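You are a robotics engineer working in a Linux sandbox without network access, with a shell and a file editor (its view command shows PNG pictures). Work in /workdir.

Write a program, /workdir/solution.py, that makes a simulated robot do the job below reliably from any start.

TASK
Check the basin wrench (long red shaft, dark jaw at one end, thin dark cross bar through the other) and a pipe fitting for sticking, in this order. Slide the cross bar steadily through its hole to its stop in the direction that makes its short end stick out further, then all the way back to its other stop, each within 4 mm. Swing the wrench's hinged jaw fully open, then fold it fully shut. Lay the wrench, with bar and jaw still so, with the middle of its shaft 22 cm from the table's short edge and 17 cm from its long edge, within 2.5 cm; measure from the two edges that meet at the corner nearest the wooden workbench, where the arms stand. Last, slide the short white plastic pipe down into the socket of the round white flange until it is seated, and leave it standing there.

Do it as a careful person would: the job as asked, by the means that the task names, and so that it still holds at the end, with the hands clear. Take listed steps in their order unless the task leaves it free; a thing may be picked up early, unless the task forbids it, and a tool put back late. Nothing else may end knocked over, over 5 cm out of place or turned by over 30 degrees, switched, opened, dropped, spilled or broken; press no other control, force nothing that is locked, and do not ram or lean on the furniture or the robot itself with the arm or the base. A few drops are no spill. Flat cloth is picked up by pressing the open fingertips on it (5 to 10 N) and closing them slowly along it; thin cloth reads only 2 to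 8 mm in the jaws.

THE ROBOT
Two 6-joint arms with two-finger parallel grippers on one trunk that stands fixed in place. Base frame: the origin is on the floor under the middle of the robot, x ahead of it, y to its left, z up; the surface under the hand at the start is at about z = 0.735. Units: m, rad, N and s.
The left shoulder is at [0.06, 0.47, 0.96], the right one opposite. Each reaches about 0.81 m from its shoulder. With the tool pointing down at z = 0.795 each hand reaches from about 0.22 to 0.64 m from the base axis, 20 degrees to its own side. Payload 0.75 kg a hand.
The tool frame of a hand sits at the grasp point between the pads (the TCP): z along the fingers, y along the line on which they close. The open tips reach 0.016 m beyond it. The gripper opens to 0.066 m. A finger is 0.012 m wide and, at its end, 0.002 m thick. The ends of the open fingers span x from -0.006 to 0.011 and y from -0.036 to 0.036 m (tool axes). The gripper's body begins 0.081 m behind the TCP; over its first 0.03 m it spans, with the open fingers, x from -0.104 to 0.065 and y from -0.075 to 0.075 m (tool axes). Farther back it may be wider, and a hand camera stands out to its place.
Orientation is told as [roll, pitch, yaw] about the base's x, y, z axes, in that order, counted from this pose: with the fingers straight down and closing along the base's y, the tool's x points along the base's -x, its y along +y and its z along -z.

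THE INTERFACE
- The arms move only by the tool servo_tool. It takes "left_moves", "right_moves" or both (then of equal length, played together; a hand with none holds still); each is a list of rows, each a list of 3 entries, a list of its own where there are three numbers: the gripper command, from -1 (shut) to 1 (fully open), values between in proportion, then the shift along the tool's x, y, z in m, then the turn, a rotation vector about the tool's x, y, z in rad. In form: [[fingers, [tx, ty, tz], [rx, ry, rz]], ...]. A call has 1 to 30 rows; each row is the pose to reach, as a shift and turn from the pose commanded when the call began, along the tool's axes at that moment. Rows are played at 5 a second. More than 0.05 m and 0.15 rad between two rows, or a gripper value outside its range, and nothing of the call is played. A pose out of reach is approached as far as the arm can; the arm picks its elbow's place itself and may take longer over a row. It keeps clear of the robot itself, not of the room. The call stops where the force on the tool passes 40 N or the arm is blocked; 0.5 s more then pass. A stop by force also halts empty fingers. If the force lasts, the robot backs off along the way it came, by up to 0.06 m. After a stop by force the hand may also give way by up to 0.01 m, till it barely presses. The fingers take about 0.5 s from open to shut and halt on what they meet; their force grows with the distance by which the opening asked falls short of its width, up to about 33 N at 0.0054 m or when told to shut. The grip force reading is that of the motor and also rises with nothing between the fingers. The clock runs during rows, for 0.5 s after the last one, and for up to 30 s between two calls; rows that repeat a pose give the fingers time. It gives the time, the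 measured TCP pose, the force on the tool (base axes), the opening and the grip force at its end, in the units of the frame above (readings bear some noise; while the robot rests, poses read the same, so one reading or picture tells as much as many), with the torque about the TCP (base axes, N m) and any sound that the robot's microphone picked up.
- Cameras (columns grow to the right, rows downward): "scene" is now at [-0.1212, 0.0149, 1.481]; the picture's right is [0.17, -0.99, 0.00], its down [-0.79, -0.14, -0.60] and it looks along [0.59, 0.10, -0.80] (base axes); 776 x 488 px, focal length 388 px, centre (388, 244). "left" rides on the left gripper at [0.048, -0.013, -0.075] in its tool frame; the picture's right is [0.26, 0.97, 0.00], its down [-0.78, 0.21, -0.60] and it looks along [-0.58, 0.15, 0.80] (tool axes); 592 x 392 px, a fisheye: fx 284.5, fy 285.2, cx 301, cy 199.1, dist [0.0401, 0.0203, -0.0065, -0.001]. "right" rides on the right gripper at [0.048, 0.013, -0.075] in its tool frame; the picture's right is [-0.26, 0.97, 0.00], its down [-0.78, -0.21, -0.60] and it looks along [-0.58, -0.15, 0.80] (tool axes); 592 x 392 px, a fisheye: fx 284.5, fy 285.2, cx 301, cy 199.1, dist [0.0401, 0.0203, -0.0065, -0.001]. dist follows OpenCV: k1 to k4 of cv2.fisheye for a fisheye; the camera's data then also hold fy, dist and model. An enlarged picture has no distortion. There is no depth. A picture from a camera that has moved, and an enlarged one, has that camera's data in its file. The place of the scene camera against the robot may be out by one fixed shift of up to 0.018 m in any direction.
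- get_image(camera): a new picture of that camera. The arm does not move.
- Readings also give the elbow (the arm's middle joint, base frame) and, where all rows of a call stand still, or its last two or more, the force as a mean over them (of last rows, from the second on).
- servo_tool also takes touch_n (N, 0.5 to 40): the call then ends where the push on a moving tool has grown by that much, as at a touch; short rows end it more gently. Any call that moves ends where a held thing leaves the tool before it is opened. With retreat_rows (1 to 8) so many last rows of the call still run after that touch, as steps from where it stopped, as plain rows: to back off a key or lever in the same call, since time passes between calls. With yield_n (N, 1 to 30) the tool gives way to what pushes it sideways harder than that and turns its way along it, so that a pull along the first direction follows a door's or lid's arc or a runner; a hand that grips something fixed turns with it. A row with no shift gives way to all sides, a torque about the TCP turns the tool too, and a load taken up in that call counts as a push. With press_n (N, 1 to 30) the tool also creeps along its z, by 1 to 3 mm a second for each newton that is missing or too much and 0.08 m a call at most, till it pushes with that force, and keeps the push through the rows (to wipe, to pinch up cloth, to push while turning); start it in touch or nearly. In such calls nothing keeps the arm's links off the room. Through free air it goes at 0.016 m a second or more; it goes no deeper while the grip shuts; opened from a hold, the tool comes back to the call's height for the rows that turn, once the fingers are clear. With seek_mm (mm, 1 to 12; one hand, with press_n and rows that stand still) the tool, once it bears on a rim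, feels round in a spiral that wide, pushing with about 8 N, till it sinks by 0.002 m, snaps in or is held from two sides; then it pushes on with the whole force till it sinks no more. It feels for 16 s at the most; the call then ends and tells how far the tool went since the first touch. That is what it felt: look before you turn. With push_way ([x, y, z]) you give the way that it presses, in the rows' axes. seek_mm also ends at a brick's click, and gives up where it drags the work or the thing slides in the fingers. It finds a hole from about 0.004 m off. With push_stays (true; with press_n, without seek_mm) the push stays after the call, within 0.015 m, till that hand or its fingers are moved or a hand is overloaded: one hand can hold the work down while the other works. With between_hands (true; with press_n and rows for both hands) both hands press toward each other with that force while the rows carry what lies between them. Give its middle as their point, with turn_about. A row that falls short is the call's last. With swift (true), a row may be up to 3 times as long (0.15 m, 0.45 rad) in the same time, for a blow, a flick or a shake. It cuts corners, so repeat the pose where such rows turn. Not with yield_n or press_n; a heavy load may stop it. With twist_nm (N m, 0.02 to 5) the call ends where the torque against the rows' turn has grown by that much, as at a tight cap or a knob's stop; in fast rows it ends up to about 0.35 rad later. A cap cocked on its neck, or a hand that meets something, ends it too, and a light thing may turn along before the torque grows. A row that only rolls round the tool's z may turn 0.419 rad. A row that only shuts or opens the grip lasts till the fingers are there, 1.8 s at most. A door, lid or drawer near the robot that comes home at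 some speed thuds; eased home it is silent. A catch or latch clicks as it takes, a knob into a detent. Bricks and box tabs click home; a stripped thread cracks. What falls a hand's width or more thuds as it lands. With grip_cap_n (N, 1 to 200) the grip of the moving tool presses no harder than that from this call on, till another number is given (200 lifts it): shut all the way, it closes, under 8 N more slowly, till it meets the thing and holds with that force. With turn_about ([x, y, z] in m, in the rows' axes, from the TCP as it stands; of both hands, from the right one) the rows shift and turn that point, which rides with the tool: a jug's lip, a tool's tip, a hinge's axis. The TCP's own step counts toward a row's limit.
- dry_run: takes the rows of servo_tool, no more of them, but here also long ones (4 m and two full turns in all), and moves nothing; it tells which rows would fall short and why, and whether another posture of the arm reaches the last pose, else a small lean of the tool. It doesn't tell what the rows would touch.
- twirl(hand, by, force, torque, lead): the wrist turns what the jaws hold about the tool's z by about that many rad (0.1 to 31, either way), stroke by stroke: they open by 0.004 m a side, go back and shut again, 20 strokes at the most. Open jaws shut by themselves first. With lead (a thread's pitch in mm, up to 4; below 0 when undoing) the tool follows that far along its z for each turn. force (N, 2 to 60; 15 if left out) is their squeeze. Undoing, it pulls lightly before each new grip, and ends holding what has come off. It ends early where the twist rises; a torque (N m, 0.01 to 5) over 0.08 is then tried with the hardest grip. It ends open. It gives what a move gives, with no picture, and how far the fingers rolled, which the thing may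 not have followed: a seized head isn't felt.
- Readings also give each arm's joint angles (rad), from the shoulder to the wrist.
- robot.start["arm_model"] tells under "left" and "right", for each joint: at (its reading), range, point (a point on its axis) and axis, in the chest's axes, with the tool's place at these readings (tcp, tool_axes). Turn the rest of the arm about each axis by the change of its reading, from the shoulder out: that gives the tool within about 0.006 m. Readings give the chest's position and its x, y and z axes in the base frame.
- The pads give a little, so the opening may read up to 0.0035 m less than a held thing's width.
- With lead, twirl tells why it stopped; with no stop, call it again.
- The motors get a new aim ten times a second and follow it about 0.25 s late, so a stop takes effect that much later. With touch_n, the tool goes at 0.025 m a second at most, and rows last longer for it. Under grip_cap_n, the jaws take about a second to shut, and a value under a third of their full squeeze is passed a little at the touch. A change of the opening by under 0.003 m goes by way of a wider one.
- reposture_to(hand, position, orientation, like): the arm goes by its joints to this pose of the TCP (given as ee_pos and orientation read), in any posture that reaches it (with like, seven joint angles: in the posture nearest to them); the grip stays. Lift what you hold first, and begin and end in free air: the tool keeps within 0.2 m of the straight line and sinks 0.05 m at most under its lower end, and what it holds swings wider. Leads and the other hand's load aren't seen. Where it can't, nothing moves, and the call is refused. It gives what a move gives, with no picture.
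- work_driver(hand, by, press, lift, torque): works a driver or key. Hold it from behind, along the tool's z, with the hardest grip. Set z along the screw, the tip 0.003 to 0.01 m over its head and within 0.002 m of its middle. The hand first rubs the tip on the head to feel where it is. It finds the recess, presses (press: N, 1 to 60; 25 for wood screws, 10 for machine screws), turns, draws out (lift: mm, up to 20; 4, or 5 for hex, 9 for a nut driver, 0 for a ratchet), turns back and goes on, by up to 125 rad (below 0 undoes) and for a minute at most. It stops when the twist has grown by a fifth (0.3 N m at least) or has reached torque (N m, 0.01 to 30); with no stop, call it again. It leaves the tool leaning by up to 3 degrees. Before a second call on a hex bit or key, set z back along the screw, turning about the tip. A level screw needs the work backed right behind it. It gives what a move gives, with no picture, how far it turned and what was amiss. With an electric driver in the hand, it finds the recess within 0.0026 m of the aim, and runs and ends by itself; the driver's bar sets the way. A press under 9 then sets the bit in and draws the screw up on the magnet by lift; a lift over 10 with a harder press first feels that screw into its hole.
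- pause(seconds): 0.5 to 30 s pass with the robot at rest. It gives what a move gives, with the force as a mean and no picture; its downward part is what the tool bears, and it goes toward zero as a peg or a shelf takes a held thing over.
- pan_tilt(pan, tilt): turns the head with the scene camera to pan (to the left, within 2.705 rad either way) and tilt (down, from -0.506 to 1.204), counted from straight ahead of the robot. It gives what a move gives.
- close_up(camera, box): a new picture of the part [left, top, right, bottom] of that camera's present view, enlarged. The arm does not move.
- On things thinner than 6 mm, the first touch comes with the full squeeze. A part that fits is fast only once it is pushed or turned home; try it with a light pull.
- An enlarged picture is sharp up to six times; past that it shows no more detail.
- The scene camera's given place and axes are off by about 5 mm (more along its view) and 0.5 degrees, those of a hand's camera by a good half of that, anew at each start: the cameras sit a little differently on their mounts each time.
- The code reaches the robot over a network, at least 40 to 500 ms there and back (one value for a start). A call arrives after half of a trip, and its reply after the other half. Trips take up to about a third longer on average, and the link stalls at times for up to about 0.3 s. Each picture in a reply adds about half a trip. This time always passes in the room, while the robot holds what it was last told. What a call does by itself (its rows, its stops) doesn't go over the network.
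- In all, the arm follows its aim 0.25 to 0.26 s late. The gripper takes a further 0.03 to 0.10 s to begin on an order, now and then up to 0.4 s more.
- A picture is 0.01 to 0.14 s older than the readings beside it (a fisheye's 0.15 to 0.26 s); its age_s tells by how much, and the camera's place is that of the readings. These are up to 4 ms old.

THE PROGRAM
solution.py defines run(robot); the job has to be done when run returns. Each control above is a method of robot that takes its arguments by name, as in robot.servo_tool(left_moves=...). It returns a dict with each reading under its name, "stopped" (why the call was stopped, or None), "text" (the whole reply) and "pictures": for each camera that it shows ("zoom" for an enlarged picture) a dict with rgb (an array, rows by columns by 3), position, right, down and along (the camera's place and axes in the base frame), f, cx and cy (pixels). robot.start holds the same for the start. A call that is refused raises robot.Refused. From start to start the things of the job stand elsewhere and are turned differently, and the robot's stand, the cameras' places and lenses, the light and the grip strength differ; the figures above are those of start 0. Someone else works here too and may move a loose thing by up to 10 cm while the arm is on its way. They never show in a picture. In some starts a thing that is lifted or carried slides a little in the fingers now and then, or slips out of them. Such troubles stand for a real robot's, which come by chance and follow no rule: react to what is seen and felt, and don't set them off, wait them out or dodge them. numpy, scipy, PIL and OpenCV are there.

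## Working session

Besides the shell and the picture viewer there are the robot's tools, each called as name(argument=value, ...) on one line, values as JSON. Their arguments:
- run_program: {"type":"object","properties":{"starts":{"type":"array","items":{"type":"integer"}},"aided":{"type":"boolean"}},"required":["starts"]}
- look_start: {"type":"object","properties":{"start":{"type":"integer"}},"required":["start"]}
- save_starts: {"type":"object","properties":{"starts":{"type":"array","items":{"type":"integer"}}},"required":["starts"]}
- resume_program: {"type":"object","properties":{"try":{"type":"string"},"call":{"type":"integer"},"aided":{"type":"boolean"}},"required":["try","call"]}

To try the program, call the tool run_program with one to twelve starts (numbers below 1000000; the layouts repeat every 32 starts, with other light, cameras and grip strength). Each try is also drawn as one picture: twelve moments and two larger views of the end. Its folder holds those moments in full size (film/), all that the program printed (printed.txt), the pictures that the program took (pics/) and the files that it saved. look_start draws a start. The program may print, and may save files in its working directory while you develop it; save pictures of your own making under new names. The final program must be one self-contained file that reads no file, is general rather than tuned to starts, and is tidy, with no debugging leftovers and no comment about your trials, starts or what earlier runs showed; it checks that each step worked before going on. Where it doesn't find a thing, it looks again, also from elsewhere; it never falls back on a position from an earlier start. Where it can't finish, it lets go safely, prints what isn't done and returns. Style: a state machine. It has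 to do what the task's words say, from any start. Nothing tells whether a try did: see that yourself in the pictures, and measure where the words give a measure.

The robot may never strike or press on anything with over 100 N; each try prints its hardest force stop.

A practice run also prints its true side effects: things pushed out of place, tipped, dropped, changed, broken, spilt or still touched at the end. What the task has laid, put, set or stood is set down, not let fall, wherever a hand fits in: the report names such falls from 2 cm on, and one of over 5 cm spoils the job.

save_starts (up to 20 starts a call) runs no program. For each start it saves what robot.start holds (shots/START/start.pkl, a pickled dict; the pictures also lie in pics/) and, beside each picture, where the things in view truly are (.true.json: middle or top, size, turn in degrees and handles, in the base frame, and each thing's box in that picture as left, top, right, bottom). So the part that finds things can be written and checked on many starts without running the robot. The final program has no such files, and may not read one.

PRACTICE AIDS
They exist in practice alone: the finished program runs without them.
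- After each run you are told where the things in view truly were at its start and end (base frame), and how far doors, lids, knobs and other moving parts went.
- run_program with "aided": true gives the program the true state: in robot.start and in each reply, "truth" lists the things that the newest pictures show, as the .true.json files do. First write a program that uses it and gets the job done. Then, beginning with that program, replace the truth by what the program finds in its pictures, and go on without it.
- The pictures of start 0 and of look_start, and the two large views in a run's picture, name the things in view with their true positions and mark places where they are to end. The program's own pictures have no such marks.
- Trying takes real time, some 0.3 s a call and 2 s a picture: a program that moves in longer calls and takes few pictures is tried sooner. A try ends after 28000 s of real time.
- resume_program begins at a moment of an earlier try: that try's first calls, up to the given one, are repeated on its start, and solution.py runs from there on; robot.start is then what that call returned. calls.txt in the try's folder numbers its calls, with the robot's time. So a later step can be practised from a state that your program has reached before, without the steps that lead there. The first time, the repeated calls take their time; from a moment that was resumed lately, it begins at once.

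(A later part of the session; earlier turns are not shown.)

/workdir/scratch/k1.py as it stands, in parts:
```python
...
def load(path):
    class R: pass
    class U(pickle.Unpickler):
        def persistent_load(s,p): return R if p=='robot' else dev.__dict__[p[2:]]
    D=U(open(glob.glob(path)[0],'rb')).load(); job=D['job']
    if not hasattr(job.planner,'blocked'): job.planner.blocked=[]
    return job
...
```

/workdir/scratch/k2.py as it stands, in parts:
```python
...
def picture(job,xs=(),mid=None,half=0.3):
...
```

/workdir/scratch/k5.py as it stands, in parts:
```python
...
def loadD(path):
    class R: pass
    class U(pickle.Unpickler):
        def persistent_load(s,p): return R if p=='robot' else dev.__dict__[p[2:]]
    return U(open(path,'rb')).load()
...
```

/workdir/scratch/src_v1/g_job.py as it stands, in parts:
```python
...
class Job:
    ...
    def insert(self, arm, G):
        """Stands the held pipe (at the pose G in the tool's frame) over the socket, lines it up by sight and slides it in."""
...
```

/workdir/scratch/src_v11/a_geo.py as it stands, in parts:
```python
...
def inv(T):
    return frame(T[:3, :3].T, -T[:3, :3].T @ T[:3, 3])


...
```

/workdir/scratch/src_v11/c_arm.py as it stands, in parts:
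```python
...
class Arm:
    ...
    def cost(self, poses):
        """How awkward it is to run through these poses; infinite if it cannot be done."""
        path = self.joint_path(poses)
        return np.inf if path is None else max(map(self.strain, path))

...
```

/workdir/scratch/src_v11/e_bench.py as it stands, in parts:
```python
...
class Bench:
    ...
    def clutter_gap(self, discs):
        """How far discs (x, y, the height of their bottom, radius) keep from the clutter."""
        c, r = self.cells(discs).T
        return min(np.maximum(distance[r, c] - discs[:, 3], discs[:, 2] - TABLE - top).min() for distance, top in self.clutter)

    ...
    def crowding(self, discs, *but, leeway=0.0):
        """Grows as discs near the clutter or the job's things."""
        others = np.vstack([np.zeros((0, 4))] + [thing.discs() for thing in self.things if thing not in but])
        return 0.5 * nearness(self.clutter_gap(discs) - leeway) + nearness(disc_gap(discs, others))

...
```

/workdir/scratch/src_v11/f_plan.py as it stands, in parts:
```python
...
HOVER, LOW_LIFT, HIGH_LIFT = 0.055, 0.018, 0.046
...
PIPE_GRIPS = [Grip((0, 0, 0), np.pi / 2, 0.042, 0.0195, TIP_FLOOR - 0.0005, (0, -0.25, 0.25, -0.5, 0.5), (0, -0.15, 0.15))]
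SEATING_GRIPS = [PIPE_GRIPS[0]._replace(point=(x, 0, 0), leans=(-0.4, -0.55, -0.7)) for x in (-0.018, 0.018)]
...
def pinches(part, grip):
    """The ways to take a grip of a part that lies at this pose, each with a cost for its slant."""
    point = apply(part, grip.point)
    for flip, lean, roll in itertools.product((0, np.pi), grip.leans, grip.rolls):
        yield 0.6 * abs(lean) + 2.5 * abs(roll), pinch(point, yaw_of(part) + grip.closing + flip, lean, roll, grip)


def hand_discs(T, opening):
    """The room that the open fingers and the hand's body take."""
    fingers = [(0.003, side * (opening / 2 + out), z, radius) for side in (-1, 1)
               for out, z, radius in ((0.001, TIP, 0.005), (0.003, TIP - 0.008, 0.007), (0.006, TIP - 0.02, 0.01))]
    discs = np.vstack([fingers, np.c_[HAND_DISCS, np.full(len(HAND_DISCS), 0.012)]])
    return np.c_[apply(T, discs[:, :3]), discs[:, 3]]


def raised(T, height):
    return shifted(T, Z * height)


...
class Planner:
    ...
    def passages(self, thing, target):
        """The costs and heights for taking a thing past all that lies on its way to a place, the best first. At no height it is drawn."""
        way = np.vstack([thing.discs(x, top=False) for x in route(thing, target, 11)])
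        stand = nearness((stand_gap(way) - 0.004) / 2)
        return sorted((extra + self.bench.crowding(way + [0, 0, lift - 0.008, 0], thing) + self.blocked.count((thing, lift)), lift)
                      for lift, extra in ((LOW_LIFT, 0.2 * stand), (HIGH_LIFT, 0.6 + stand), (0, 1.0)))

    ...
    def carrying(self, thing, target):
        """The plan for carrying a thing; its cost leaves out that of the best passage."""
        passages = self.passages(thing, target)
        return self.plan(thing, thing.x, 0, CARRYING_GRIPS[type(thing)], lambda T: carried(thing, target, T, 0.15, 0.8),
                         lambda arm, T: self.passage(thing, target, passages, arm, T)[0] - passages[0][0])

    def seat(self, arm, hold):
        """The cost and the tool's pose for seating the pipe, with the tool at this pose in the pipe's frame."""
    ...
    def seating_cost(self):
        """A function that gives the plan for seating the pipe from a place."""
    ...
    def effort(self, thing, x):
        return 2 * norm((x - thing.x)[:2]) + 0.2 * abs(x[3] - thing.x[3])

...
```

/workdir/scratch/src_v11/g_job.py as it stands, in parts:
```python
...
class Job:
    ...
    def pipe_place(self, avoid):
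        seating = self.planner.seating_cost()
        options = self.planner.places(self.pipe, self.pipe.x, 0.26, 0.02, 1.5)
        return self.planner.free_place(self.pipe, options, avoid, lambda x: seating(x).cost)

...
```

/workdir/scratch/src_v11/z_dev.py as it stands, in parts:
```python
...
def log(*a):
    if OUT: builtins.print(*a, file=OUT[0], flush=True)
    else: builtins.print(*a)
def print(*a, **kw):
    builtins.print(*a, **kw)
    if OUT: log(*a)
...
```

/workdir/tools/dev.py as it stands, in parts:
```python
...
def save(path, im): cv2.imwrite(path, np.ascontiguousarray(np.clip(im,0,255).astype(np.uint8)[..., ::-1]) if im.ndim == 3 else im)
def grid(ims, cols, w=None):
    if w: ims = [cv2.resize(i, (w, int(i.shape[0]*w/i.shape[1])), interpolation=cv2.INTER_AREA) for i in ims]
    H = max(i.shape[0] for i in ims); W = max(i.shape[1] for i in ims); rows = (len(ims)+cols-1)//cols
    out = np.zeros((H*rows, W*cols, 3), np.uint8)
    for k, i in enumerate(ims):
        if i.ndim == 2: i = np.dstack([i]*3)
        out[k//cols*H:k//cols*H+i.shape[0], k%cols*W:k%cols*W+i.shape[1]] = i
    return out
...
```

```bash
cd /workdir; awk '/== lay_wrench/{f=1} f' runs/063_start357/out.txt | cut -c1-190; grep -n "passed its limit" -B6 -A4 runs/063_start357/trace.txt | cut -c1-260
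```

```text
== lay_wrench W 374,-106,745 y2 t0 | 0.0002 | -0.0 | P 252,-333,746 y-4 t0 | F 380,-293,751 y-90 t0
berth 0.81 [4. 0.] 7.0
plan basin wrench 0 0.0 right [49. 43. 86.  0. 51. 48.]
   track basin wrench [(0.37, 0.58, [0.0, -1.0, 0.0, -1.0])]
   parts [0.44, 0.0, 0.81] [ 0.5  0.1  0.   1.3 10.  24.8] slide 4.1 jaw -1.0 0.0 0.81
   down [-0.7 -1.1 -0.2 -3.7  4.4  1. ]
   down [ 1.6  1.2  0.1  7.6 -4.3 -0.3]
   down [ 1.1  1.  -0.1  5.8 -4.1  0.1]
   held 0.0169 [ 1.2  0.5 -0.9  3.8 -3.   0. ] W 374,-106,745 y2 t0 | 0.0002 | 0.0 | P 252,-333,746 y-4 t0 | F 380,-293,751 y-90 t0
   lifted 0.018 [ 0.4  0.4 -0.9  2.4 -3.5  1.3] W 374,-106,762 y2 t0 | 0.0002 | 0.0 | P 252,-333,746 y-4 t0 | F 380,-293,751 y-90 t0
   carried [-2.1  0.4 -0.7  4.4  1.4 -3.2] 0.0169 W 326,-212,760 y7 t1 | 0.0007 | 0.0 | P 252,-333,746 y-4 t0 | F 380,-293,751 y-90 t0
   set [ 2.4  1.4  2.3  5.8 -7.1 -3.5] W 331,-211,745 y7 t0 | 0.0007 | 0.0 | P 252,-333,746 y-4 t0 | F 380,-293,751 y-90 t0
   track basin wrench [(0.34, 0.63, [2.0, 1.0, 0.0, -13.0])]
   parts [0.47, 0.0, 0.9] [ 0.5  0.1  0.   1.2 10.  22.1] slide 4.1 jaw -1.5 -0.1 0.89
== check_wrench W 331,-211,745 y7 t0 | 0.0007 | 0.0 | P 252,-333,746 y-4 t0 | F 380,-293,751 y-90 t0
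   track basin wrench [(0.36, 0.75, [1.0, 0.0, 0.0, 6.0])]
   parts [0.64, 0.41, 0.94] [ 0.2  0.1  0.   1.2  0.6 13.9] slide 5.8 jaw -0.2 -0.2 0.94
off goal [6.5 1.7]
   track basin wrench [(0.25, 0.6, [-1.0, -0.0, 0.0, 3.0])]
   parts [0.47, 0.71, 0.82] [ 0.1  0.1  0.   1.4  0.4 26.9] slide 0.2 jaw -5.6 0.9 0.78
   track basin wrench [(0.34, 0.6, [0.0, -1.0, 0.0, 5.0])]
   parts [0.43, 0.0, 0.8] [ 0.3  0.2  0.   2.4 10.  14.3] slide 4.9 jaw -1.0 -1.5 0.85
== survey W 331,-211,745 y7 t0 | 0.0007 | 0.0 | P 252,-333,746 y-4 t0 | F 380,-293,751 y-90 t0
   track basin wrench [(0.35, 0.74, [1.0, 1.0, 0.0, -3.0])]
   parts [0.64, 0.37, 0.92] [ 0.2  0.1  0.   1.2  0.6 14. ] slide 6.0 jaw -0.1 -0.5 0.94
   track flange [(0.67, 0.94, [-0.0, -0.0, 0.0, 0.0])]
   track white pipe [(0.36, 0.95, [-0.0, 0.0, 0.0, -0.0])]
== seat_pipe W 331,-211,745 y7 t0 | 0.0007 | 0.0 | P 252,-333,746 y-4 t0 | F 380,-293,751 y-90 t0
plan white pipe 0 0.52 right [ 33.  21. 133.   3.  42.  36.]
   track white pipe [(0.34, 0.74, [-7.0, -35.0, 0.0, 37.0])]
   track white pipe [(0.27, 0.55, [-18.0, -14.0, 0.0, 14.0])]
Trouble: the white pipe is not where it was
== recover W 331,-211,745 y7 t0 | 0.0007 | 0.0 | P 237,-401,746 y-1 t19 | F 380,-293,751 y-90 t0
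== survey W 331,-211,745 y7 t0 | 0.0007 | 0.0 | P 237,-401,746 y-1 t19 | F 380,-293,751 y-90 t0
   track basin wrench [(0.35, 0.75, [0.0, -0.0, 0.0, -0.0])]
   parts [0.65, 0.42, 0.94] [ 0.2  0.1  0.   1.1  0.5 13.9] slide 5.3 jaw -0.3 -0.5 0.95
   track flange [(0.49, 0.94, [0.0, -0.0, 0.0, 0.0])]
   track white pipe [(0.18, 0.7, [-31.0, -31.0, 0.0, 19.0])]
   find white pipe [(0.18, 0.46, [0.223, -0.163]), (0.13, 0.63, [0.326, -0.018]), (0.11, 0.47, [0.567, -0.25]), (0.09, 0.28, [0.226, -0.318]), (0.08, 0.39, [0.561, -0.233])]
   find white pipe [(0.57, 0.98, [0.241, -0.407]), (0.41, 0.98, [0.241, -0.407]), (0.36, 0.92, [0.24, -0.407]), (0.25, 0.49, [0.242, -0.403])]
== seat_pipe W 331,-211,745 y7 t0 | 0.0007 | 0.0 | P 237,-401,746 y-1 t19 | F 380,-293,751 y-90 t0
plan white pipe 0 4.93 right [  17.   27.  128.    3.   57. -162.]
   track white pipe [(0.12, 0.81, [-1.0, -0.0, 0.0, 6.0])]
   down [-0.4  1.3  0.3 -2.   0.1  7.2]
   down [-0.1  1.7 -0.2  1.6  2.  -5. ]
   down [ 0.   1.   1.   0.2  0.4 -1.7]
   touch [5.9, 6.8, 9.2] 11.1
   held 0.0203 [-0.7 -0.2  1.5  1.4  2.4  0.7] W 331,-211,745 y7 t0 | 0.0007 | 0.0 | P 237,-402,746 y-1 t19 | F 380,-293,751 y-90 t0
== find_socket W 331,-211,745 y7 t0 | 0.0007 | 0.0 | P 387,-269,840 y-97 t91 | F 380,-293,751 y-90 t0
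   pipe [-0.1  0.3 -2.6 18.5  2.2] 0.87
   socket [ 1.2  0.1 -0.4] [0.99, 0.82]
   off [ 6.  22.9 18.7]  P 387,-269,840 y-97 t91 | F 380,-293,751 y-90 t0
== enter_socket W 331,-211,745 y7 t0 | 0.0007 | 0.0 | P 387,-269,840 y-97 t91 | F 380,-293,751 y-90 t0
   weave [ 0.9 -1.7 -4. ]  P 386,-280,815 y70 t76 | F 382,-292,751 y-88 t0
== push_home W 331,-211,745 y7 t0 | 0.0007 | 0.0 | P 386,-280,815 y70 t76 | F 382,-292,751 y-88 t0
   in [ 0.7 -1.  -0.8 -7.8  4.6 -3.1] W 331,-211,745 y7 t0 | 0.0007 | 0.0 | P 382,-294,806 y-38 t90 | F 381,-294,751 y-87 t0
Trouble: the right arm was stopped: stopped in row 10 (right hand): the force on the tool passed its limit at 40 N (the readings are from after the stop); the commanded pose is now the measu
== recover W 331,-211,745 y7 t0 | 0.0007 | 0.0 | P 385,-295,800 y-53 t91 | F 384,-294,751 y-87 t0
== survey W 331,-211,745 y7 t0 | 0.0007 | 0.0 | P 238,-400,746 y-1 t27 | F 387,-294,751 y-87 t0
   track basin wrench [(0.35, 0.75, [-0.0, -0.0, 0.0, -0.0])]
   parts [0.64, 0.4, 0.95] [ 0.2  0.1  0.   1.1  0.6 13.5] slide 5.9 jaw 0.1 -0.2 0.95
   track flange [(0.51, 0.94, [7.0, -1.0, 0.0, 0.0])]
   stands [ 390.1 -299.4    2.8   12.1   16.6] [0.93, 0.91, 0.51]
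   stands [ 390.1 -299.4    1.4   46.9  -17.3] [0.92, 0.91, 0.5]
   stands [ 390.1 -299.2   -5.8  -31.     9.5] [0.93, 0.9, 0.31]
   stands [ 389.9 -299.4   -4.7   19.6  -16.5] [0.92, 0.89, 0.4]
   stands [ 385.4 -301.7    0.4   26.6  -12.4] [0.3, 0.41, 0.49]
   stands [ 390.  -299.3   -5.6   -6.8   -4.4] [0.93, 0.88, 0.34]
   stands [ 390.1 -299.4    2.7   12.5   16.4] [0.93, 0.91, 0.49]
   stands [ 390.1 -299.4    8.    19.8   -4.9] [0.92, 0.9, 0.46]
   stands [ 391.5 -294.6    4.8   -8.8    4.8] [0.25, 0.5, 0.3]
   track white pipe [(0.18, 0.98, [0.0, 2.0, 0.0, -8.0])]
== seat_pipe W 331,-211,745 y7 t0 | 0.0007 | 0.0 | P 238,-400,746 y-1 t27 | F 387,-294,751 y-87 t0
plan white pipe 0 4.66 right [  17.   27.  128.    3.   57. -161.]
   track white pipe [(0.14, 0.74, [-0.0, -1.0, 0.0, -3.0])]
   down [ 1.6  0.3  0.5  3.7 -3.7  1.3]
   down [ 0.5  0.5  0.5  4.2 -5.5  0.7]
   down [-0.3  0.8  1.5  0.  -0.7 -2. ]
   touch [5.6, 5.7, 4.9] 9.7
   held 0.0204 [ 1.9 -0.1  4.1 -1.4 -2.6  0.4] W 331,-211,745 y7 t0 | 0.0007 | 0.0 | P 239,-401,746 y-2 t28 | F 387,-294,751 y-87 t0
== find_socket W 331,-211,745 y7 t0 | 0.0007 | 0.0 | P 401,-313,839 y-3 t90 | F 387,-294,751 y-87 t0
   pipe [ 0.7 -0.1 -4.4 13.  -5.7] 0.96
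   socket [ 1.  -0.7 -2.3] [0.99, 0.71]
   off [ 16.  -19.   20.2]  P 402,-312,839 y-45 t90 | F 387,-294,751 y-87 t0
== enter_socket W 331,-211,745 y7 t0 | 0.0007 | 0.0 | P 402,-312,839 y-45 t90 | F 387,-294,751 y-87 t0
   weave [2.  1.  0.3]  P 397,-301,819 y-47 t72 | F 388,-292,751 y-88 t0
   weave [ 2.9 -0.9 -1.1]  P 398,-303,818 y-45 t70 | F 387,-292,751 y-88 t0
   weave [ 2.2 -0.5 -4.5]  P 396,-303,814 y-46 t69 | F 383,-289,751 y-88 t0
== push_home W 331,-211,745 y7 t0 | 0.0007 | 0.0 | P 396,-303,814 y-46 t69 | F 383,-289,751 y-88 t0
   in [ 1.   1.6  4.6 -4.1 -7.7  5.1] W 331,-211,745 y7 t0 | 0.0007 | 0.0 | P 388,-291,810 y-43 t83 | F 384,-287,751 y-88 t0
   in [  4.1   3.1  10.   -1.8 -28.3  10.1] W 331,-211,745 y7 t0 | 0.0007 | 0.0 | P 391,-289,808 y-34 t84 | F 386,-286,751 y-88 t0
== find_socket W 331,-211,745 y7 t0 | 0.0007 | 0.0 | P 392,-291,848 y-40 t85 | F 388,-286,751 y-87 t0
   pipe [  -4.8    0.5    2.4 -108.    27.5] 0.98
   socket [-2.1  7.7  0.3] [0.98, 0.84]
   off [ 11.4 -16.4  24.6]  P 402,-308,843 y-33 t84 | F 388,-286,751 y-87 t0
== enter_socket W 331,-211,745 y7 t0 | 0.0007 | 0.0 | P 402,-308,843 y-33 t84 | F 388,-286,751 y-87 t0
   weave [-1.2  1.6 -3.5]  P 395,-295,815 y-39 t75 | F 383,-286,751 y-86 t0
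== push_home W 331,-211,745 y7 t0 | 0.0007 | 0.0 | P 395,-295,815 y-39 t75 | F 383,-286,751 y-86 t0
   in [-0.3 -0.1 -0.   1.9  4.1 -0.6] W 331,-211,745 y7 t0 | 0.0007 | 0.0 | P 385,-285,806 y-12 t88 | F 382,-284,751 y-86 t0
   in [ 1.1  1.8  2.5 -2.3 -5.8  9.8] W 331,-211,745 y7 t0 | 0.0007 | 0.0 | P 386,-283,796 y0 t89 | F 385,-283,751 y-86 t0
   socket [-2.   2.4  2.9] [0.94, 0.94]
== check_all W 331,-211,745 y7 t0 | 0.0007 | 0.0 | P 385,-283,796 y18 t90 | F 385,-283,751 y-86 t0
   stands [ 388.4 -288.1   -1.     6.6    4.5] [0.88, 0.86, 0.95]
   track basin wrench [(0.42, 0.73, [0.0, -0.0, 0.0, 0.0])]
   parts [0.62, 0.41, 0.93] [ 0.2  0.1  0.   1.2  0.6 14. ] slide 5.6 jaw -0.2 -0.6 0.95
off goal [6.5 1.7]
The job is done.
145-145 servo_tool {} t=374.2 right p=[0.3818, -0.2967, 0.8506] o=[-0.01, 0.749, -1.986] F=[3.5, -0.8, 5.7] T=[0.24, 0.1, 0.28] w=0.0202 g=25.0 
146-146 servo_tool {} t=375.4 right p=[0.3813, -0.2977, 0.845] o=[-0.009, 0.74, -1.983] F=[2.6, 0.0, 5.4] T=[0.26, 0.1, 0.27] w=0.0202 g=24.7 
147-147 servo_tool {} t=376.4 right p=[0.3817, -0.2977, 0.8434] o=[-0.007, 0.742, -1.983] F=[-1.3, -2.2, 7.0] T=[0.18, 0.11, 0.23] w=0.0202 g=24.8 
148-148 servo_tool {} t=379.0 right p=[0.3841, -0.2954, 0.8388] o=[-0.002, 0.744, -1.977] F=[-4.1, -3.3, 5.7] T=[0.26, 0.06, 0.31] w=0.0202 g=25.0 
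149-149 servo_tool {} t=382.0 right p=[0.3776, -0.315, 0.8292] o=[-0.024, 0.977, -1.988] F=[1.9, 2.4, 5.6] T=[-0.46, 0.09, -0.14] w=0.0202 g=25.1 
150-150 servo_tool {} t=383.2 right p=[0.3777, -0.3154, 0.8249] o=[-0.023, 0.977, -1.99] F=[3.6, 0.5, 5.8] T=[-0.45, 0.08, -0.08] w=0.0202 g=24.9 
151:151 servo_tool {} t=385.8 right p=[0.3807, -0.3164, 0.8182] o=[-0.047, 0.986, -2.032] F=[0.2, 0.3, 2.2] T=[-1.18, 0.48, -0.31] w=0.0202 g=24.6 stops so far: 1, the hardest at 40 N | stopped in row 10 (right hand): the force on the tool passed its limit at 
152-152 servo_tool {} t=388.3 right p=[0.3818, -0.316, 0.8625] o=[-0.018, 0.993, -2.002] F=[10.8, -1.3, -10.0] T=[0.41, -0.03, 0.15] w=0.0202 g=25.1 stops so far: 1, the hardest at 40 N
153-153 servo_tool {} t=397.2 right p=[0.3013, -0.3086, 0.973] o=[0.238, -0.623, 1.084] F=[6.1, -1.0, -5.2] T=[0.14, 0.22, 0.13] w=0.0202 g=24.7 stops so far: 1, the hardest at 40 N
154-154 servo_tool {} t=404.0 right p=[0.2617, -0.3678, 1.0767] o=[-0.569, 0.18, 2.547] F=[3.7, 0.1, -5.6] T=[0.18, -0.22, -0.06] w=0.0202 g=24.8 stops so far: 1, the hardest at 40 N
155-155 servo_tool {} t=407.8 right p=[0.2606, -0.395, 0.8243] o=[0.152, -0.517, 3.009] F=[-10.7, -4.1, 2.0] T=[0.15, -0.42, -0.1] w=0.0202 g=25.3 stops so far: 1, the hardest at 40 N
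```

```bash
cd /workdir; ls runs/063_start357/ | grep ck_; cat scratch/k1.py scratch/k5.py scratch/k9.py | head -120; ls runs/063_start357/film runs/063_start357/pics | tr '\n' ' '
```

```text
ck_029_survey.pkl
ck_035_slide_bar_out.pkl
ck_049_slide_bar_back.pkl
ck_064_swing_jaw.pkl
ck_082_lay_wrench.pkl
ck_100_check_wrench.pkl
ck_106_survey.pkl
ck_113_seat_pipe.pkl
ck_117_survey.pkl
ck_127_seat_pipe.pkl
ck_141_find_socket.pkl
ck_143_enter_socket.pkl
ck_148_push_home.pkl
ck_161_survey.pkl
ck_170_seat_pipe.pkl
ck_183_find_socket.pkl
ck_185_enter_socket.pkl
ck_192_push_home.pkl
ck_196_find_socket.pkl
ck_198_enter_socket.pkl
ck_203_push_home.pkl
ck_212_check_all.pkl
import sys; sys.path.insert(0,'tools')
import dev
from dev import *
def load(path):
    class R: pass
    class U(pickle.Unpickler):
        def persistent_load(s,p): return R if p=='robot' else dev.__dict__[p[2:]]
    D=U(open(glob.glob(path)[0],'rb')).load(); job=D['job']
    if not hasattr(job.planner,'blocked'): job.planner.blocked=[]
    return job
if __name__=='__main__':
    job=load(sys.argv[1]); p=job.planner
    t=time.time(); c,b=p.berth(job.flange_home); print(c,(b[:2]-job.bench.goal[:2])*1000,np.degrees(b[3]),p.passages(job.wrench,b),time.time()-t)
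    for yaw in np.arange(-1.2,1.3,0.2):
        x=np.r_[job.bench.goal[:2],job.wrench.x[2],job.wrench.x[3]+yaw,job.wrench.x[4:]]; d=job.wrench.discs(x,top=False)
        print(round(np.degrees(x[3])),'clut %.1f exp %.1f flange %.1f pipe %.1f'%(job.bench.clutter_gap(d)*1000,job.bench.exposure(d),disc_gap(d,job.flange.discs())*1000,disc_gap(d,job.pipe.discs())*1000),[(round(float(a),2),b) for a,b in p.passages(job.wrench,x)])
import sys; sys.path.insert(0,'tools'); sys.path.insert(0,'scratch')
from k2 import *
def loadD(path):
    class R: pass
    class U(pickle.Unpickler):
        def persistent_load(s,p): return R if p=='robot' else dev.__dict__[p[2:]]
    return U(open(path,'rb')).load()
def marks_true(S):
    P={}
    def d(t,a=0): y=np.radians(t['yaw'])+a; return np.array([np.cos(y),np.sin(y)])
    if 'large screwdriver' in S: t=S['large screwdriver']; P['sd tip']=t['centre'][:2]+d(t)*0.112; P['sd mid']=t['centre'][:2]+d(t)*0.06
    if 'spline roller' in S: t=S['spline roller']; P['roller']=t['centre'][:2]-d(t)*0.0955-d(t)*0.003
    if 'midget wrench pouch' in S:
        t=S['midget wrench pouch']
        for k,s in enumerate((1,-1)): P['pouch%d'%k]=t['centre'][:2]-d(t)*0.061+d(t,np.pi/2)*0.032*s
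    if 'bagged supply tube' in S:
        t=S['bagged supply tube']
        for k,s in enumerate((-0.1,0,0.15)): P['bag%d'%k]=t['centre'][:2]+d(t)*s-d(t,np.pi/2)*0.029
    return P
def to_scene(job,S,p):
    t=S['basin wrench']; w=job.wrench.x
    return p+(w[:2]-t['centre'][:2])
if __name__=='__main__':
  rows=[]
  for run in sorted(glob.glob('runs/05[457]_*')+glob.glob('runs/04[68]_*')):
    f=sorted(glob.glob(run+'/ck_*slide_bar_out.pkl'))
    if not f: continue
    D=loadD(f[0]); job,S=D['job'],D['seen']; b=job.bench
    out={}
    for n,p in marks_true(S).items():
        c,r=b.cells(to_scene(job,S,p)); out[n]=b.clutter[0][0][r,c]*1000
    rows.append(out); print(run[5:],((job.wrench.x[:2]-S['basin wrench']['centre'][:2])*1000).round(),{k:round(float(v)) for k,v in out.items()}, S.get('spline roller',{}).get('tilt'))
  for k in rows[0]: v=[r[k] for r in rows if k in r]; print(k,np.percentile(v,[5,50,95]).round(1))
import sys; sys.path.insert(0,'tools'); sys.path.insert(0,'scratch')
from k8 import *
dev.log=lambda *a: None
def simulate(run):
    S=surveys(run); ps,ck=S[0]; job=loadD(ck)['job']; b=job.bench; p=job.planner; w=job.wrench; p.tried=[]; p.blocked=[]
    tiles=[scene(b,q) for q in ps]; b.map_clutter(tiles); b.whole=tiles[0]; txt=[]; xs=[(w,w.x.copy())]
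    def hand_gap(plan,poses): return min(b.clutter_gap(hand_discs(P,plan.grip.opening)) for P in poses)*1000
    def carry(thing,target):
        plan=p.carrying(thing,target); T=thing.pose@plan.hold
        c,lift=p.passage(thing,target,p.passages(thing,target),plan.arm,T)
        txt.append('<%s %.2f%s pass %.2f lift %d d %d,%d,%d>'%(thing.name[0],plan.cost,plan.arm.side[0],c,lift*1000,*((target-thing.x)[:2]*1000),np.degrees(target[3]-thing.x[3])))
        thing.x=np.r_[target[:4],thing.x[4:]]; xs.append((thing,thing.x.copy()))
    job.carry=carry
    for name,f in (('out',lambda x:p.sliding(x,0.041)),('back',lambda x:p.sliding(x,-0.011)),('jaw',lambda x:p.swinging(x,JAW_TRAVEL+JAW_OVERSHOOT))):
        c0=f(w.x).cost; plan=job.plan_with_room(f); txt.append('%s %.2f'%(name,c0)+('' if c0==plan.cost else '->%.2f'%plan.cost))
        if name=='out': w.x[4]=0.03
        if name=='back': w.x[4]=0
    job.finish=lambda s:None
    B=p.berth
    def berth(h):
        c,x=B(h); txt.append('berth %.2f (%d,%d) y%d gap %d'%(c,*((x[:2]-b.goal[:2])*1000).round(),np.degrees(x[3]),b.clutter_gap(w.discs(x,top=False))*1000)); return c,x
    p.berth=berth
    job.lay_wrench()
    plan=p.seating_cost()(job.pipe.x); txt.append('pipe %.2f'%plan.cost)
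    print(run[9:],' '.join(txt),flush=True)
    return picture(job,xs,mid=b.goal[:2]+[0.03,0.03],half=0.22)
if __name__=='__main__':
    ims=[simulate(glob.glob(f'runs/{a}')[0]) for a in sys.argv[2:]]
    save(sys.argv[1],grid(ims,4,480))
runs/063_start357/film: 00_0s.png 01_32s.png 02_52s.png 03_83s.png 04_102s.png 05_131s.png 06_163s.png 07_211s.png 08_280s.png 09_388s.png 10_473s.png 11_566s.png  runs/063_start357/pics: 000_left.json 000_left.png 000_right.json 000_right.png 000_scene.json 000_scene.png 005_zoom.json 005_zoom.png 006_zoom.json 006_zoom.png 008_zoom.json 008_zoom.png 009_zoom.json 009_zoom.png 010_zoom.json 010_zoom.png 012_zoom.json 012_zoom.png 014_zoom.json 014_zoom.png 017_zoom.json 017_zoom.png 019_zoom.json 019_zoom.png 022_zoom.json 022_zoom.png 024_zoom.json 024_zoom.png 027_zoom.json 027_zoom.png 029_zoom.json 029_zoom.png 032_zoom.json 032_zoom.png 034_zoom.json 034_zoom.png 037_zoom.json 037_zoom.png 039_zoom.json 039_zoom.png 040_zoom.json 040_zoom.png 041_zoom.json 041_zoom.png 042_zoom.json 042_zoom.png 043_zoom.json 043_zoom.png 045_zoom.json 045_zoom.png 046_zoom.json 046_zoom.png 050_zoom.json 050_zoom.png 065_zoom.json 065_zoom.png 069_zoom.json 069_zoom.png 083_zoom.json 083_zoom.png 087_zoom.json 087_zoom.png 096_zoom.json 096_zoom.png 097_zoom.json 097_zoom.png 104_zoom.json 104_zoom.png 107_zoom.json 107_zoom.png 125_zoom.json 125_zoom.png 127_zoom.json 127_zoom.png 130_zoom.json 130_zoom.png 132_zoom.json 132_zoom.png 134_zoom.json 134_zoom.png 135_zoom.json 135_zoom.png 136_zoom.json 136_zoom.png 137_zoom.json 137_zoom.png 138_zoom.json 138_zoom.png 139_zoom.json 139_zoom.png 142_zoom.json 142_zoom.png 144_zoom.json 144_zoom.png 148_zoom.json 148_zoom.png 149_zoom.json 149_zoom.png 150_zoom.json 150_zoom.png 151_zoom.json 151_zoom.png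 152_zoom.json 152_zoom.png 153_zoom.json 153_zoom.png 155_zoom.json 155_zoom.png 159_zoom.json 159_zoom.png 174_zoom.json 174_zoom.png 197_zoom.json 197_zoom.png 198_zoom.json 198_zoom.png 199_zoom.json 199_zoom.png 200_zoom.json 200_zoom.png 201_zoom.json 201_zoom.png 202_zoom.json 202_zoom.png 203_zoom.json 203_zoom.png 208_zoom.json 208_zoom.png 221_zoom.json 221_zoom.png 235_zoom.json 235_zoom.png 244_zoom.json 244_zoom.png 253_zoom.json 253_zoom.png 254_zoom.json 254_zoom.png 
```

```bash
cd /workdir; cat scratch/k2.py scratch/k8.py | head -60; cat > scratch/m8.py <<'E'
import sys; sys.path.insert(0,'tools')
from dev import *
ims=[cv2.imread('runs/063_start357/pics/%s_zoom.png'%n)[...,::-1] for n in ('142','144','149','155','159','174')]+[cv2.imread('runs/063_start357/film/09_388s.png')[...,::-1],cv2.imread('runs/062_start357/film/07_187s.png')[...,::-1]]
save('scratch/o.png', grid(ims,4,480))
E
python3 scratch/m8.py
```

```text
import sys; sys.path.insert(0,'tools'); sys.path.insert(0,'scratch')
import dev
from dev import *
from k1 import load
def picture(job,xs=(),mid=None,half=0.3):
    b=job.bench; mid=b.goal[:2] if mid is None else mid
    rgb,_=b.whole.from_above(MAP_MIDDLE,MAP_CELLS,MAP_CELL,TABLE); im=rgb.copy()
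    k=3; im=cv2.resize(im,None,fx=k,fy=k,interpolation=cv2.INTER_CUBIC)
    for (dist,top),col in zip(b.clutter,((255,255,0),(255,0,255))):
        m=cv2.resize((dist<0).astype(np.uint8),None,fx=k,fy=k,interpolation=cv2.INTER_NEAREST)
        cv2.drawContours(im,cv2.findContours(m,cv2.RETR_LIST,cv2.CHAIN_APPROX_NONE)[0],-1,col,1)
    def px(p): return (((p[:2]-MAP_MIDDLE)/MAP_CELL+MAP_CELLS+0.5)*k).round().astype(int).tolist()
    for (th,x),col in zip(xs,itertools.cycle([(0,255,0),(0,128,255),(255,0,0)])):
        for d in th.discs(x): cv2.circle(im,px(d),int(d[3]/MAP_CELL*k),col,1)
    c=px(mid); h=int(half/MAP_CELL*k)
    return im[max(0,c[1]-h):c[1]+h,max(0,c[0]-h):c[0]+h][::-1]
if __name__=='__main__':
    job=load(sys.argv[1]); c,b=job.planner.berth(job.flange_home)
    o=b.copy(); o[3]=np.radians(70); o[:2]=job.bench.goal[:2]
    save('scratch/o.png',picture(job,[(job.wrench,b),(job.wrench,o)]))
import sys; sys.path.insert(0,'tools'); sys.path.insert(0,'scratch')
from k5 import *
import dev
def triples(run):
    ps=sorted(glob.glob(run+'/pics/*zoom.png')); js=[json.load(open(p[:-4]+'.json')) for p in ps]
    sc=[j['position'][2]>1.3 for j in js]; out=[]; i=0
    while i<len(ps)-2:
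        if all(sc[i:i+3]) and all(700<js[i+k]['f']<1400 for k in range(3)) and js[i+1]['cx']<js[i]['cx']-200 and js[i+2]['cx']>js[i]['cx']+200:
            out.append(ps[i:i+3]); i+=3
        else: i+=1
    return out
def scene(b,p):
    v=load_view(p); v.pose=shifted(v.told,Z*b.lift); v.blind=v.hit(v.pixels(),STAND_TOP)[...,0]<STAND_FRONT+0.005; return v
def surveys(run):
    """(tiles, checkpoint after) for each survey"""
    cks=sorted(glob.glob(run+'/ck_*.pkl')); T=triples(run)
    after=[cks[i+1] for i,c in enumerate(cks[:-1]) if c.endswith('survey.pkl')]
    return list(zip(T[-len(after):],after))
if __name__=='__main__':
    ims=[]
    for a in sys.argv[1:]:
        run=glob.glob(f'runs/{a}')[0]; S=surveys(run); print(run,len(triples(run)),len(S))
        ps,ck=S[0]; job=loadD(ck)['job']; b=job.bench
        b.low=None
        tiles=[scene(b,p) for p in ps]; b.map_clutter(tiles); b.whole=tiles[0]
        ims.append(picture(job,[],mid=b.goal[:2]+[0.05,0.05],half=0.2))
    save('scratch/o.png',grid(ims,3))
```

View /workdir/scratch/o.png

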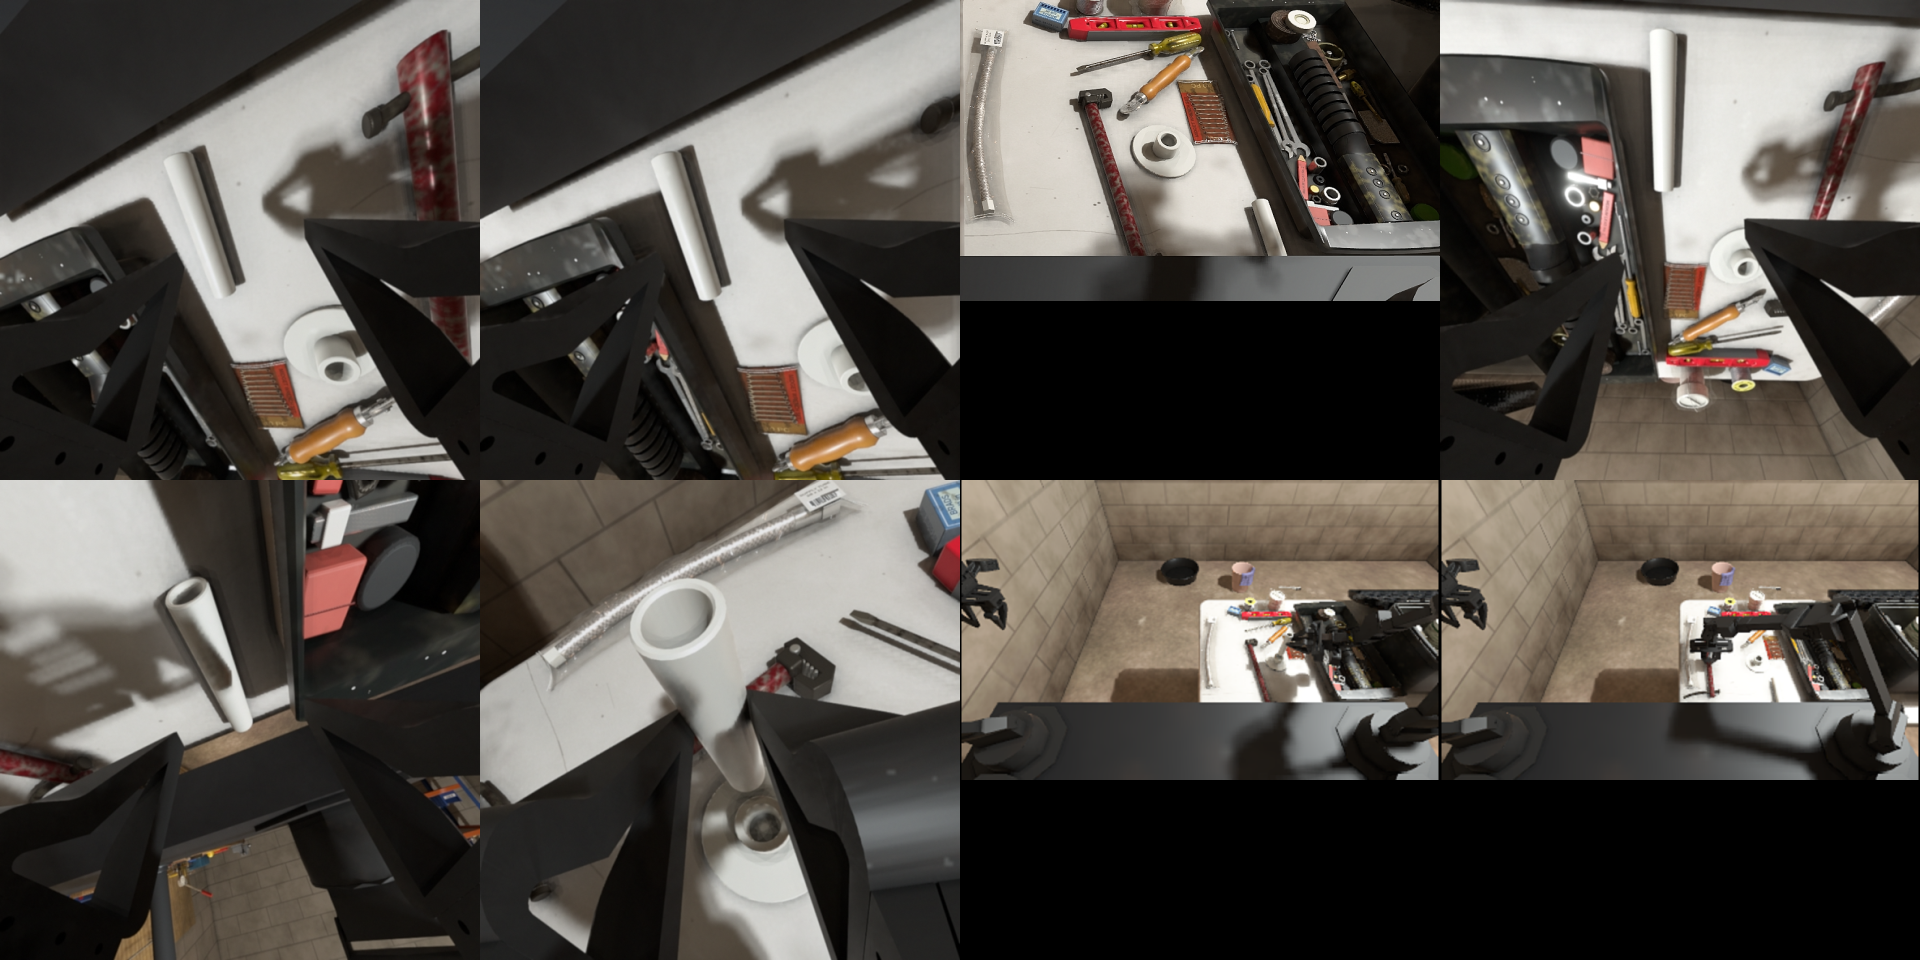

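```bash
cd /workdir; cat > scratch/m9.py <<'E'
import sys; sys.path.insert(0,'tools'); sys.path.insert(0,'scratch')
from k5 import *
D=loadD(sys.argv[1]); job=D['job']; p=job.planner; b=job.bench; pipe=job.pipe
p.tried=[]
print(pipe.x, job.flange.x)
for k,grip in enumerate(SEATING_GRIPS+PIPE_GRIPS):
  for slant,T in pinches(pipe.pose,grip):
    for arm in p.arms:
        r=arm.cost([raised(T,HOVER),T])
        if r>3: continue
        d=hand_discs(T,grip.opening)
        hold=inv(pipe.pose)@T
        s=p.seat(arm,hold) if k<2 else (0,None)
        print(k,arm.side,'slant %.2f reach %.2f room %.2f gap fingers %.0f body %.0f'%(slant,r,b.crowding(d,pipe,leeway=0.003),b.clutter_gap(d[:6])*1000,b.clutter_gap(d[6:])*1000),'seat %.2f'%s[0], '' if s[1] is None else 'seatgap %.0f'%(b.clutter_gap(hand_discs(s[1],0.03))*1000))
t=time.time(); c,pl=job.pipe_place(np.zeros((0,4))); print(c,pl,time.time()-t)
if pl is not None:
    print(p.passages(pipe,pl), p.carrying(pipe,pl).cost, p.seating_cost()(pl).cost, p.effort(pipe,pl))
save('scratch/o.png',picture(job,[(pipe,pipe.x)]+([(pipe,pl)] if pl is not None else []),mid=np.array([0.35,-0.33]),half=0.25))
E
python3 scratch/m9.py runs/063_start357/ck_127_seat_pipe.pkl
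```

```text
[ 0.24129773 -0.40738503  0.74565    -0.02372206] [ 0.38264882 -0.29792688  0.735       0.        ]
1 right slant 0.33 reach 1.92 room 4.68 gap fingers -4 body -9 seat 1.11 seatgap 49
1 right slant 0.71 reach 0.74 room 2.35 gap fingers -2 body -4 seat 14.07 seatgap -26
1 right slant 0.79 reach 0.08 room 8.65 gap fingers -2 body -16 seat 0.32 seatgap 51
2 right slant 0.30 reach 0.03 room 18.46 gap fingers -6 body -27 seat 0.00 
2 right slant 0.68 reach 0.00 room 11.62 gap fingers -4 body -20 seat 0.00 
2 right slant 0.68 reach 0.00 room 26.27 gap fingers -8 body -34 seat 0.00 
13.403070768374375 [ 0.26129773 -0.28738503  0.74565    -0.02372206] 58.11446452140808
[(0.0, 0.018), (0.6, 0.046), (1.0, 0)] 12.294657812814147 0.8651024543482833 0.2433105012119288
```

View /workdir/scratch/o.png

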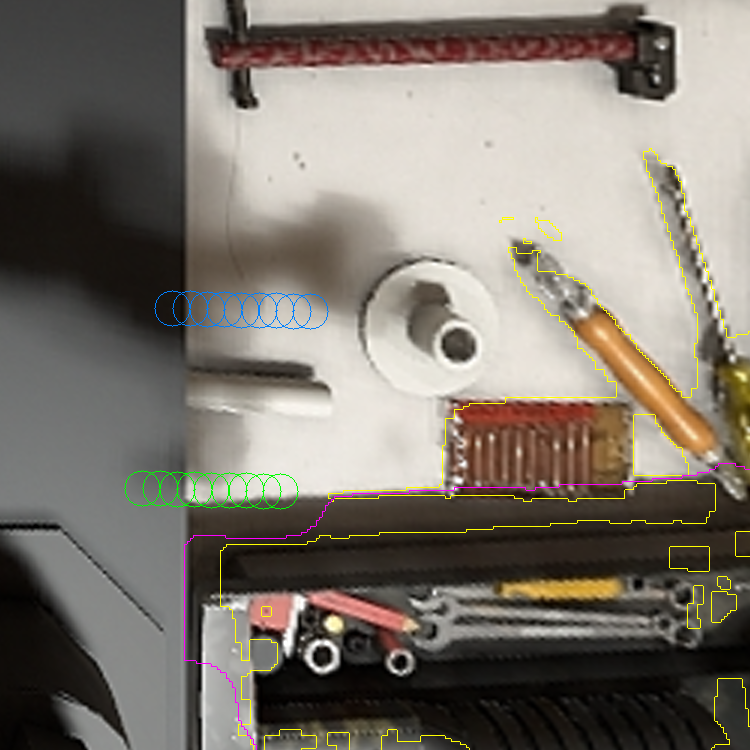

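```bash
cd /workdir; python3 - <<'E'
import json,glob
for s in (0,5,28,1):
    seen={}
    for p in glob.glob(f'shots/{s}/pics/*.true.json'):
        d=json.load(open(p))
        for t in (d if isinstance(d,list) else d.get('things',d)):
            seen[t['name']]=t
    for n in ('tote tray','emery strip','tool box','folding table'):
        if n in seen: print(s,{k:v for k,v in seen[n].items() if k!='box'})
E
ls runs/05[4578]_*/ck_*seat_pipe.pkl | wc -l
```

```text
5 {'name': 'folding table', 'top': [0.45, -0.6, 0.735], 'size': [1.16, 0.56], 'yaw': -90.0}
28 {'name': 'folding table', 'top': [0.55, -0.05, 0.735], 'size': [1.16, 0.56], 'yaw': -90.0}
46
```

```bash
cd /workdir; python3 - <<'E'
import sys,glob,pickle
found={}
for p in sorted(glob.glob('runs/0[456]*/log.pkl'))[::-1]:
    try: L=pickle.load(open(p,'rb'))
    except Exception as e: continue
    if not L: continue
    for n in ('tote tray','emery strip','tool box'):
        t=L[-1]['truth'].get(n)
        if t and (n,tuple(round(c,2) for c in t['centre'])) not in found:
            found[n,tuple(round(c,2) for c in t['centre'])]=1; print(p,{k:v for k,v in t.items() if k!='box'})
E
```

```text
runs/063_start389/log.pkl {'name': 'tote tray', 'centre': [0.441, -0.544, 0.763], 'size': [0.46, 0.232, 0.057], 'yaw': 3.0, 'tilt': 0, 'foot_top_z': [0.735, 0.792], 'handles': [[0.451, -0.541, 0.785]]}
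runs/063_start357/log.pkl {'name': 'tote tray', 'centre': [0.443, -0.546, 0.763], 'size': [0.46, 0.232, 0.057], 'yaw': 3.0, 'tilt': 0, 'foot_top_z': [0.735, 0.792], 'handles': [[0.452, -0.543, 0.785]]}
runs/058_start280/log.pkl {'name': 'tote tray', 'centre': [0.732, -0.108, 0.763], 'size': [0.46, 0.232, 0.057], 'yaw': 48.0, 'tilt': 0, 'foot_top_z': [0.735, 0.792], 'handles': [[0.736, -0.099, 0.785]]}
runs/058_start258/log.pkl {'name': 'tote tray', 'centre': [0.696, -0.073, 0.763], 'size': [0.46, 0.232, 0.057], 'yaw': 48.0, 'tilt': 0, 'foot_top_z': [0.735, 0.792], 'handles': [[0.701, -0.063, 0.785]]}
runs/055_start252/log.pkl {'name': 'tool box', 'centre': [0.477, -0.383, 0.834], 'size': [0.504, 0.264, 0.198], 'yaw': -90.0, 'tilt': 0, 'foot_top_z': [0.735, 0.933]}
```

```bash
cd /workdir && ls src scratch | head -100 && wc -l src/*.py && diff -r src scratch/src_v11 && echo same
```

```text
scratch:
008_start28.png
008_start28_ba.pkl
008_start28_fit.pkl
008_start4.png
008_start4_ba.pkl
008_start4_fit.pkl
008_start5_ba.pkl
a.png
a.txt
a3.py
b.png
b.txt
b1.py
b2.py
b3.py
b4.py
ba.py
bench33.pkl
bench37.pkl
bench42.pkl
bench50.pkl
bench54.pkl
bench60.pkl
c1.py
c2.py
c3.py
c4.py
calib.pkl
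cands_pipe.pkl
cmp13.png
cmp13b.png
cmp13c.png
cmp13d.png
cmp13e.png
cmp13f.png
common.py
e1.py
e10.py
e2.py
e2.tmpl
e3.py
e30.py
e4.py
e5.py
e6.py
e7.py
e8.py
e9.py
e_show.py
ed1.py
ed2.py
ed3.py
ed4.py
ed5.py
f1.py
f2.py
final_v11.py
final_v9.py
fr.py
g1.py
g2.py
g3.py
g4.py
h1.py
hand.pkl
hs.py
i1.py
i2.py
i3.py
i4.py
i5.py
i6.py
i7.py
id.py
id2.py
idle.py
k1.py
k10.py
k2.py
k3.py
k4.py
k5.py
k6.py
k7.py
k8.py
k9.py
m0.png
m1.png
m1.py
m10.py
m1a.txt
m1b.txt
m2.png
m2.py
m241.png
m241b.png
m3.png
m3.py
m4.py
   182 src/a_geo.py
   140 src/b_fit.py
   341 src/c_arm.py
   350 src/d_things.py
   172 src/e_bench.py
   251 src/f_plan.py
   528 src/g_job.py
    63 src/z_dev.py
  2027 total
same
```

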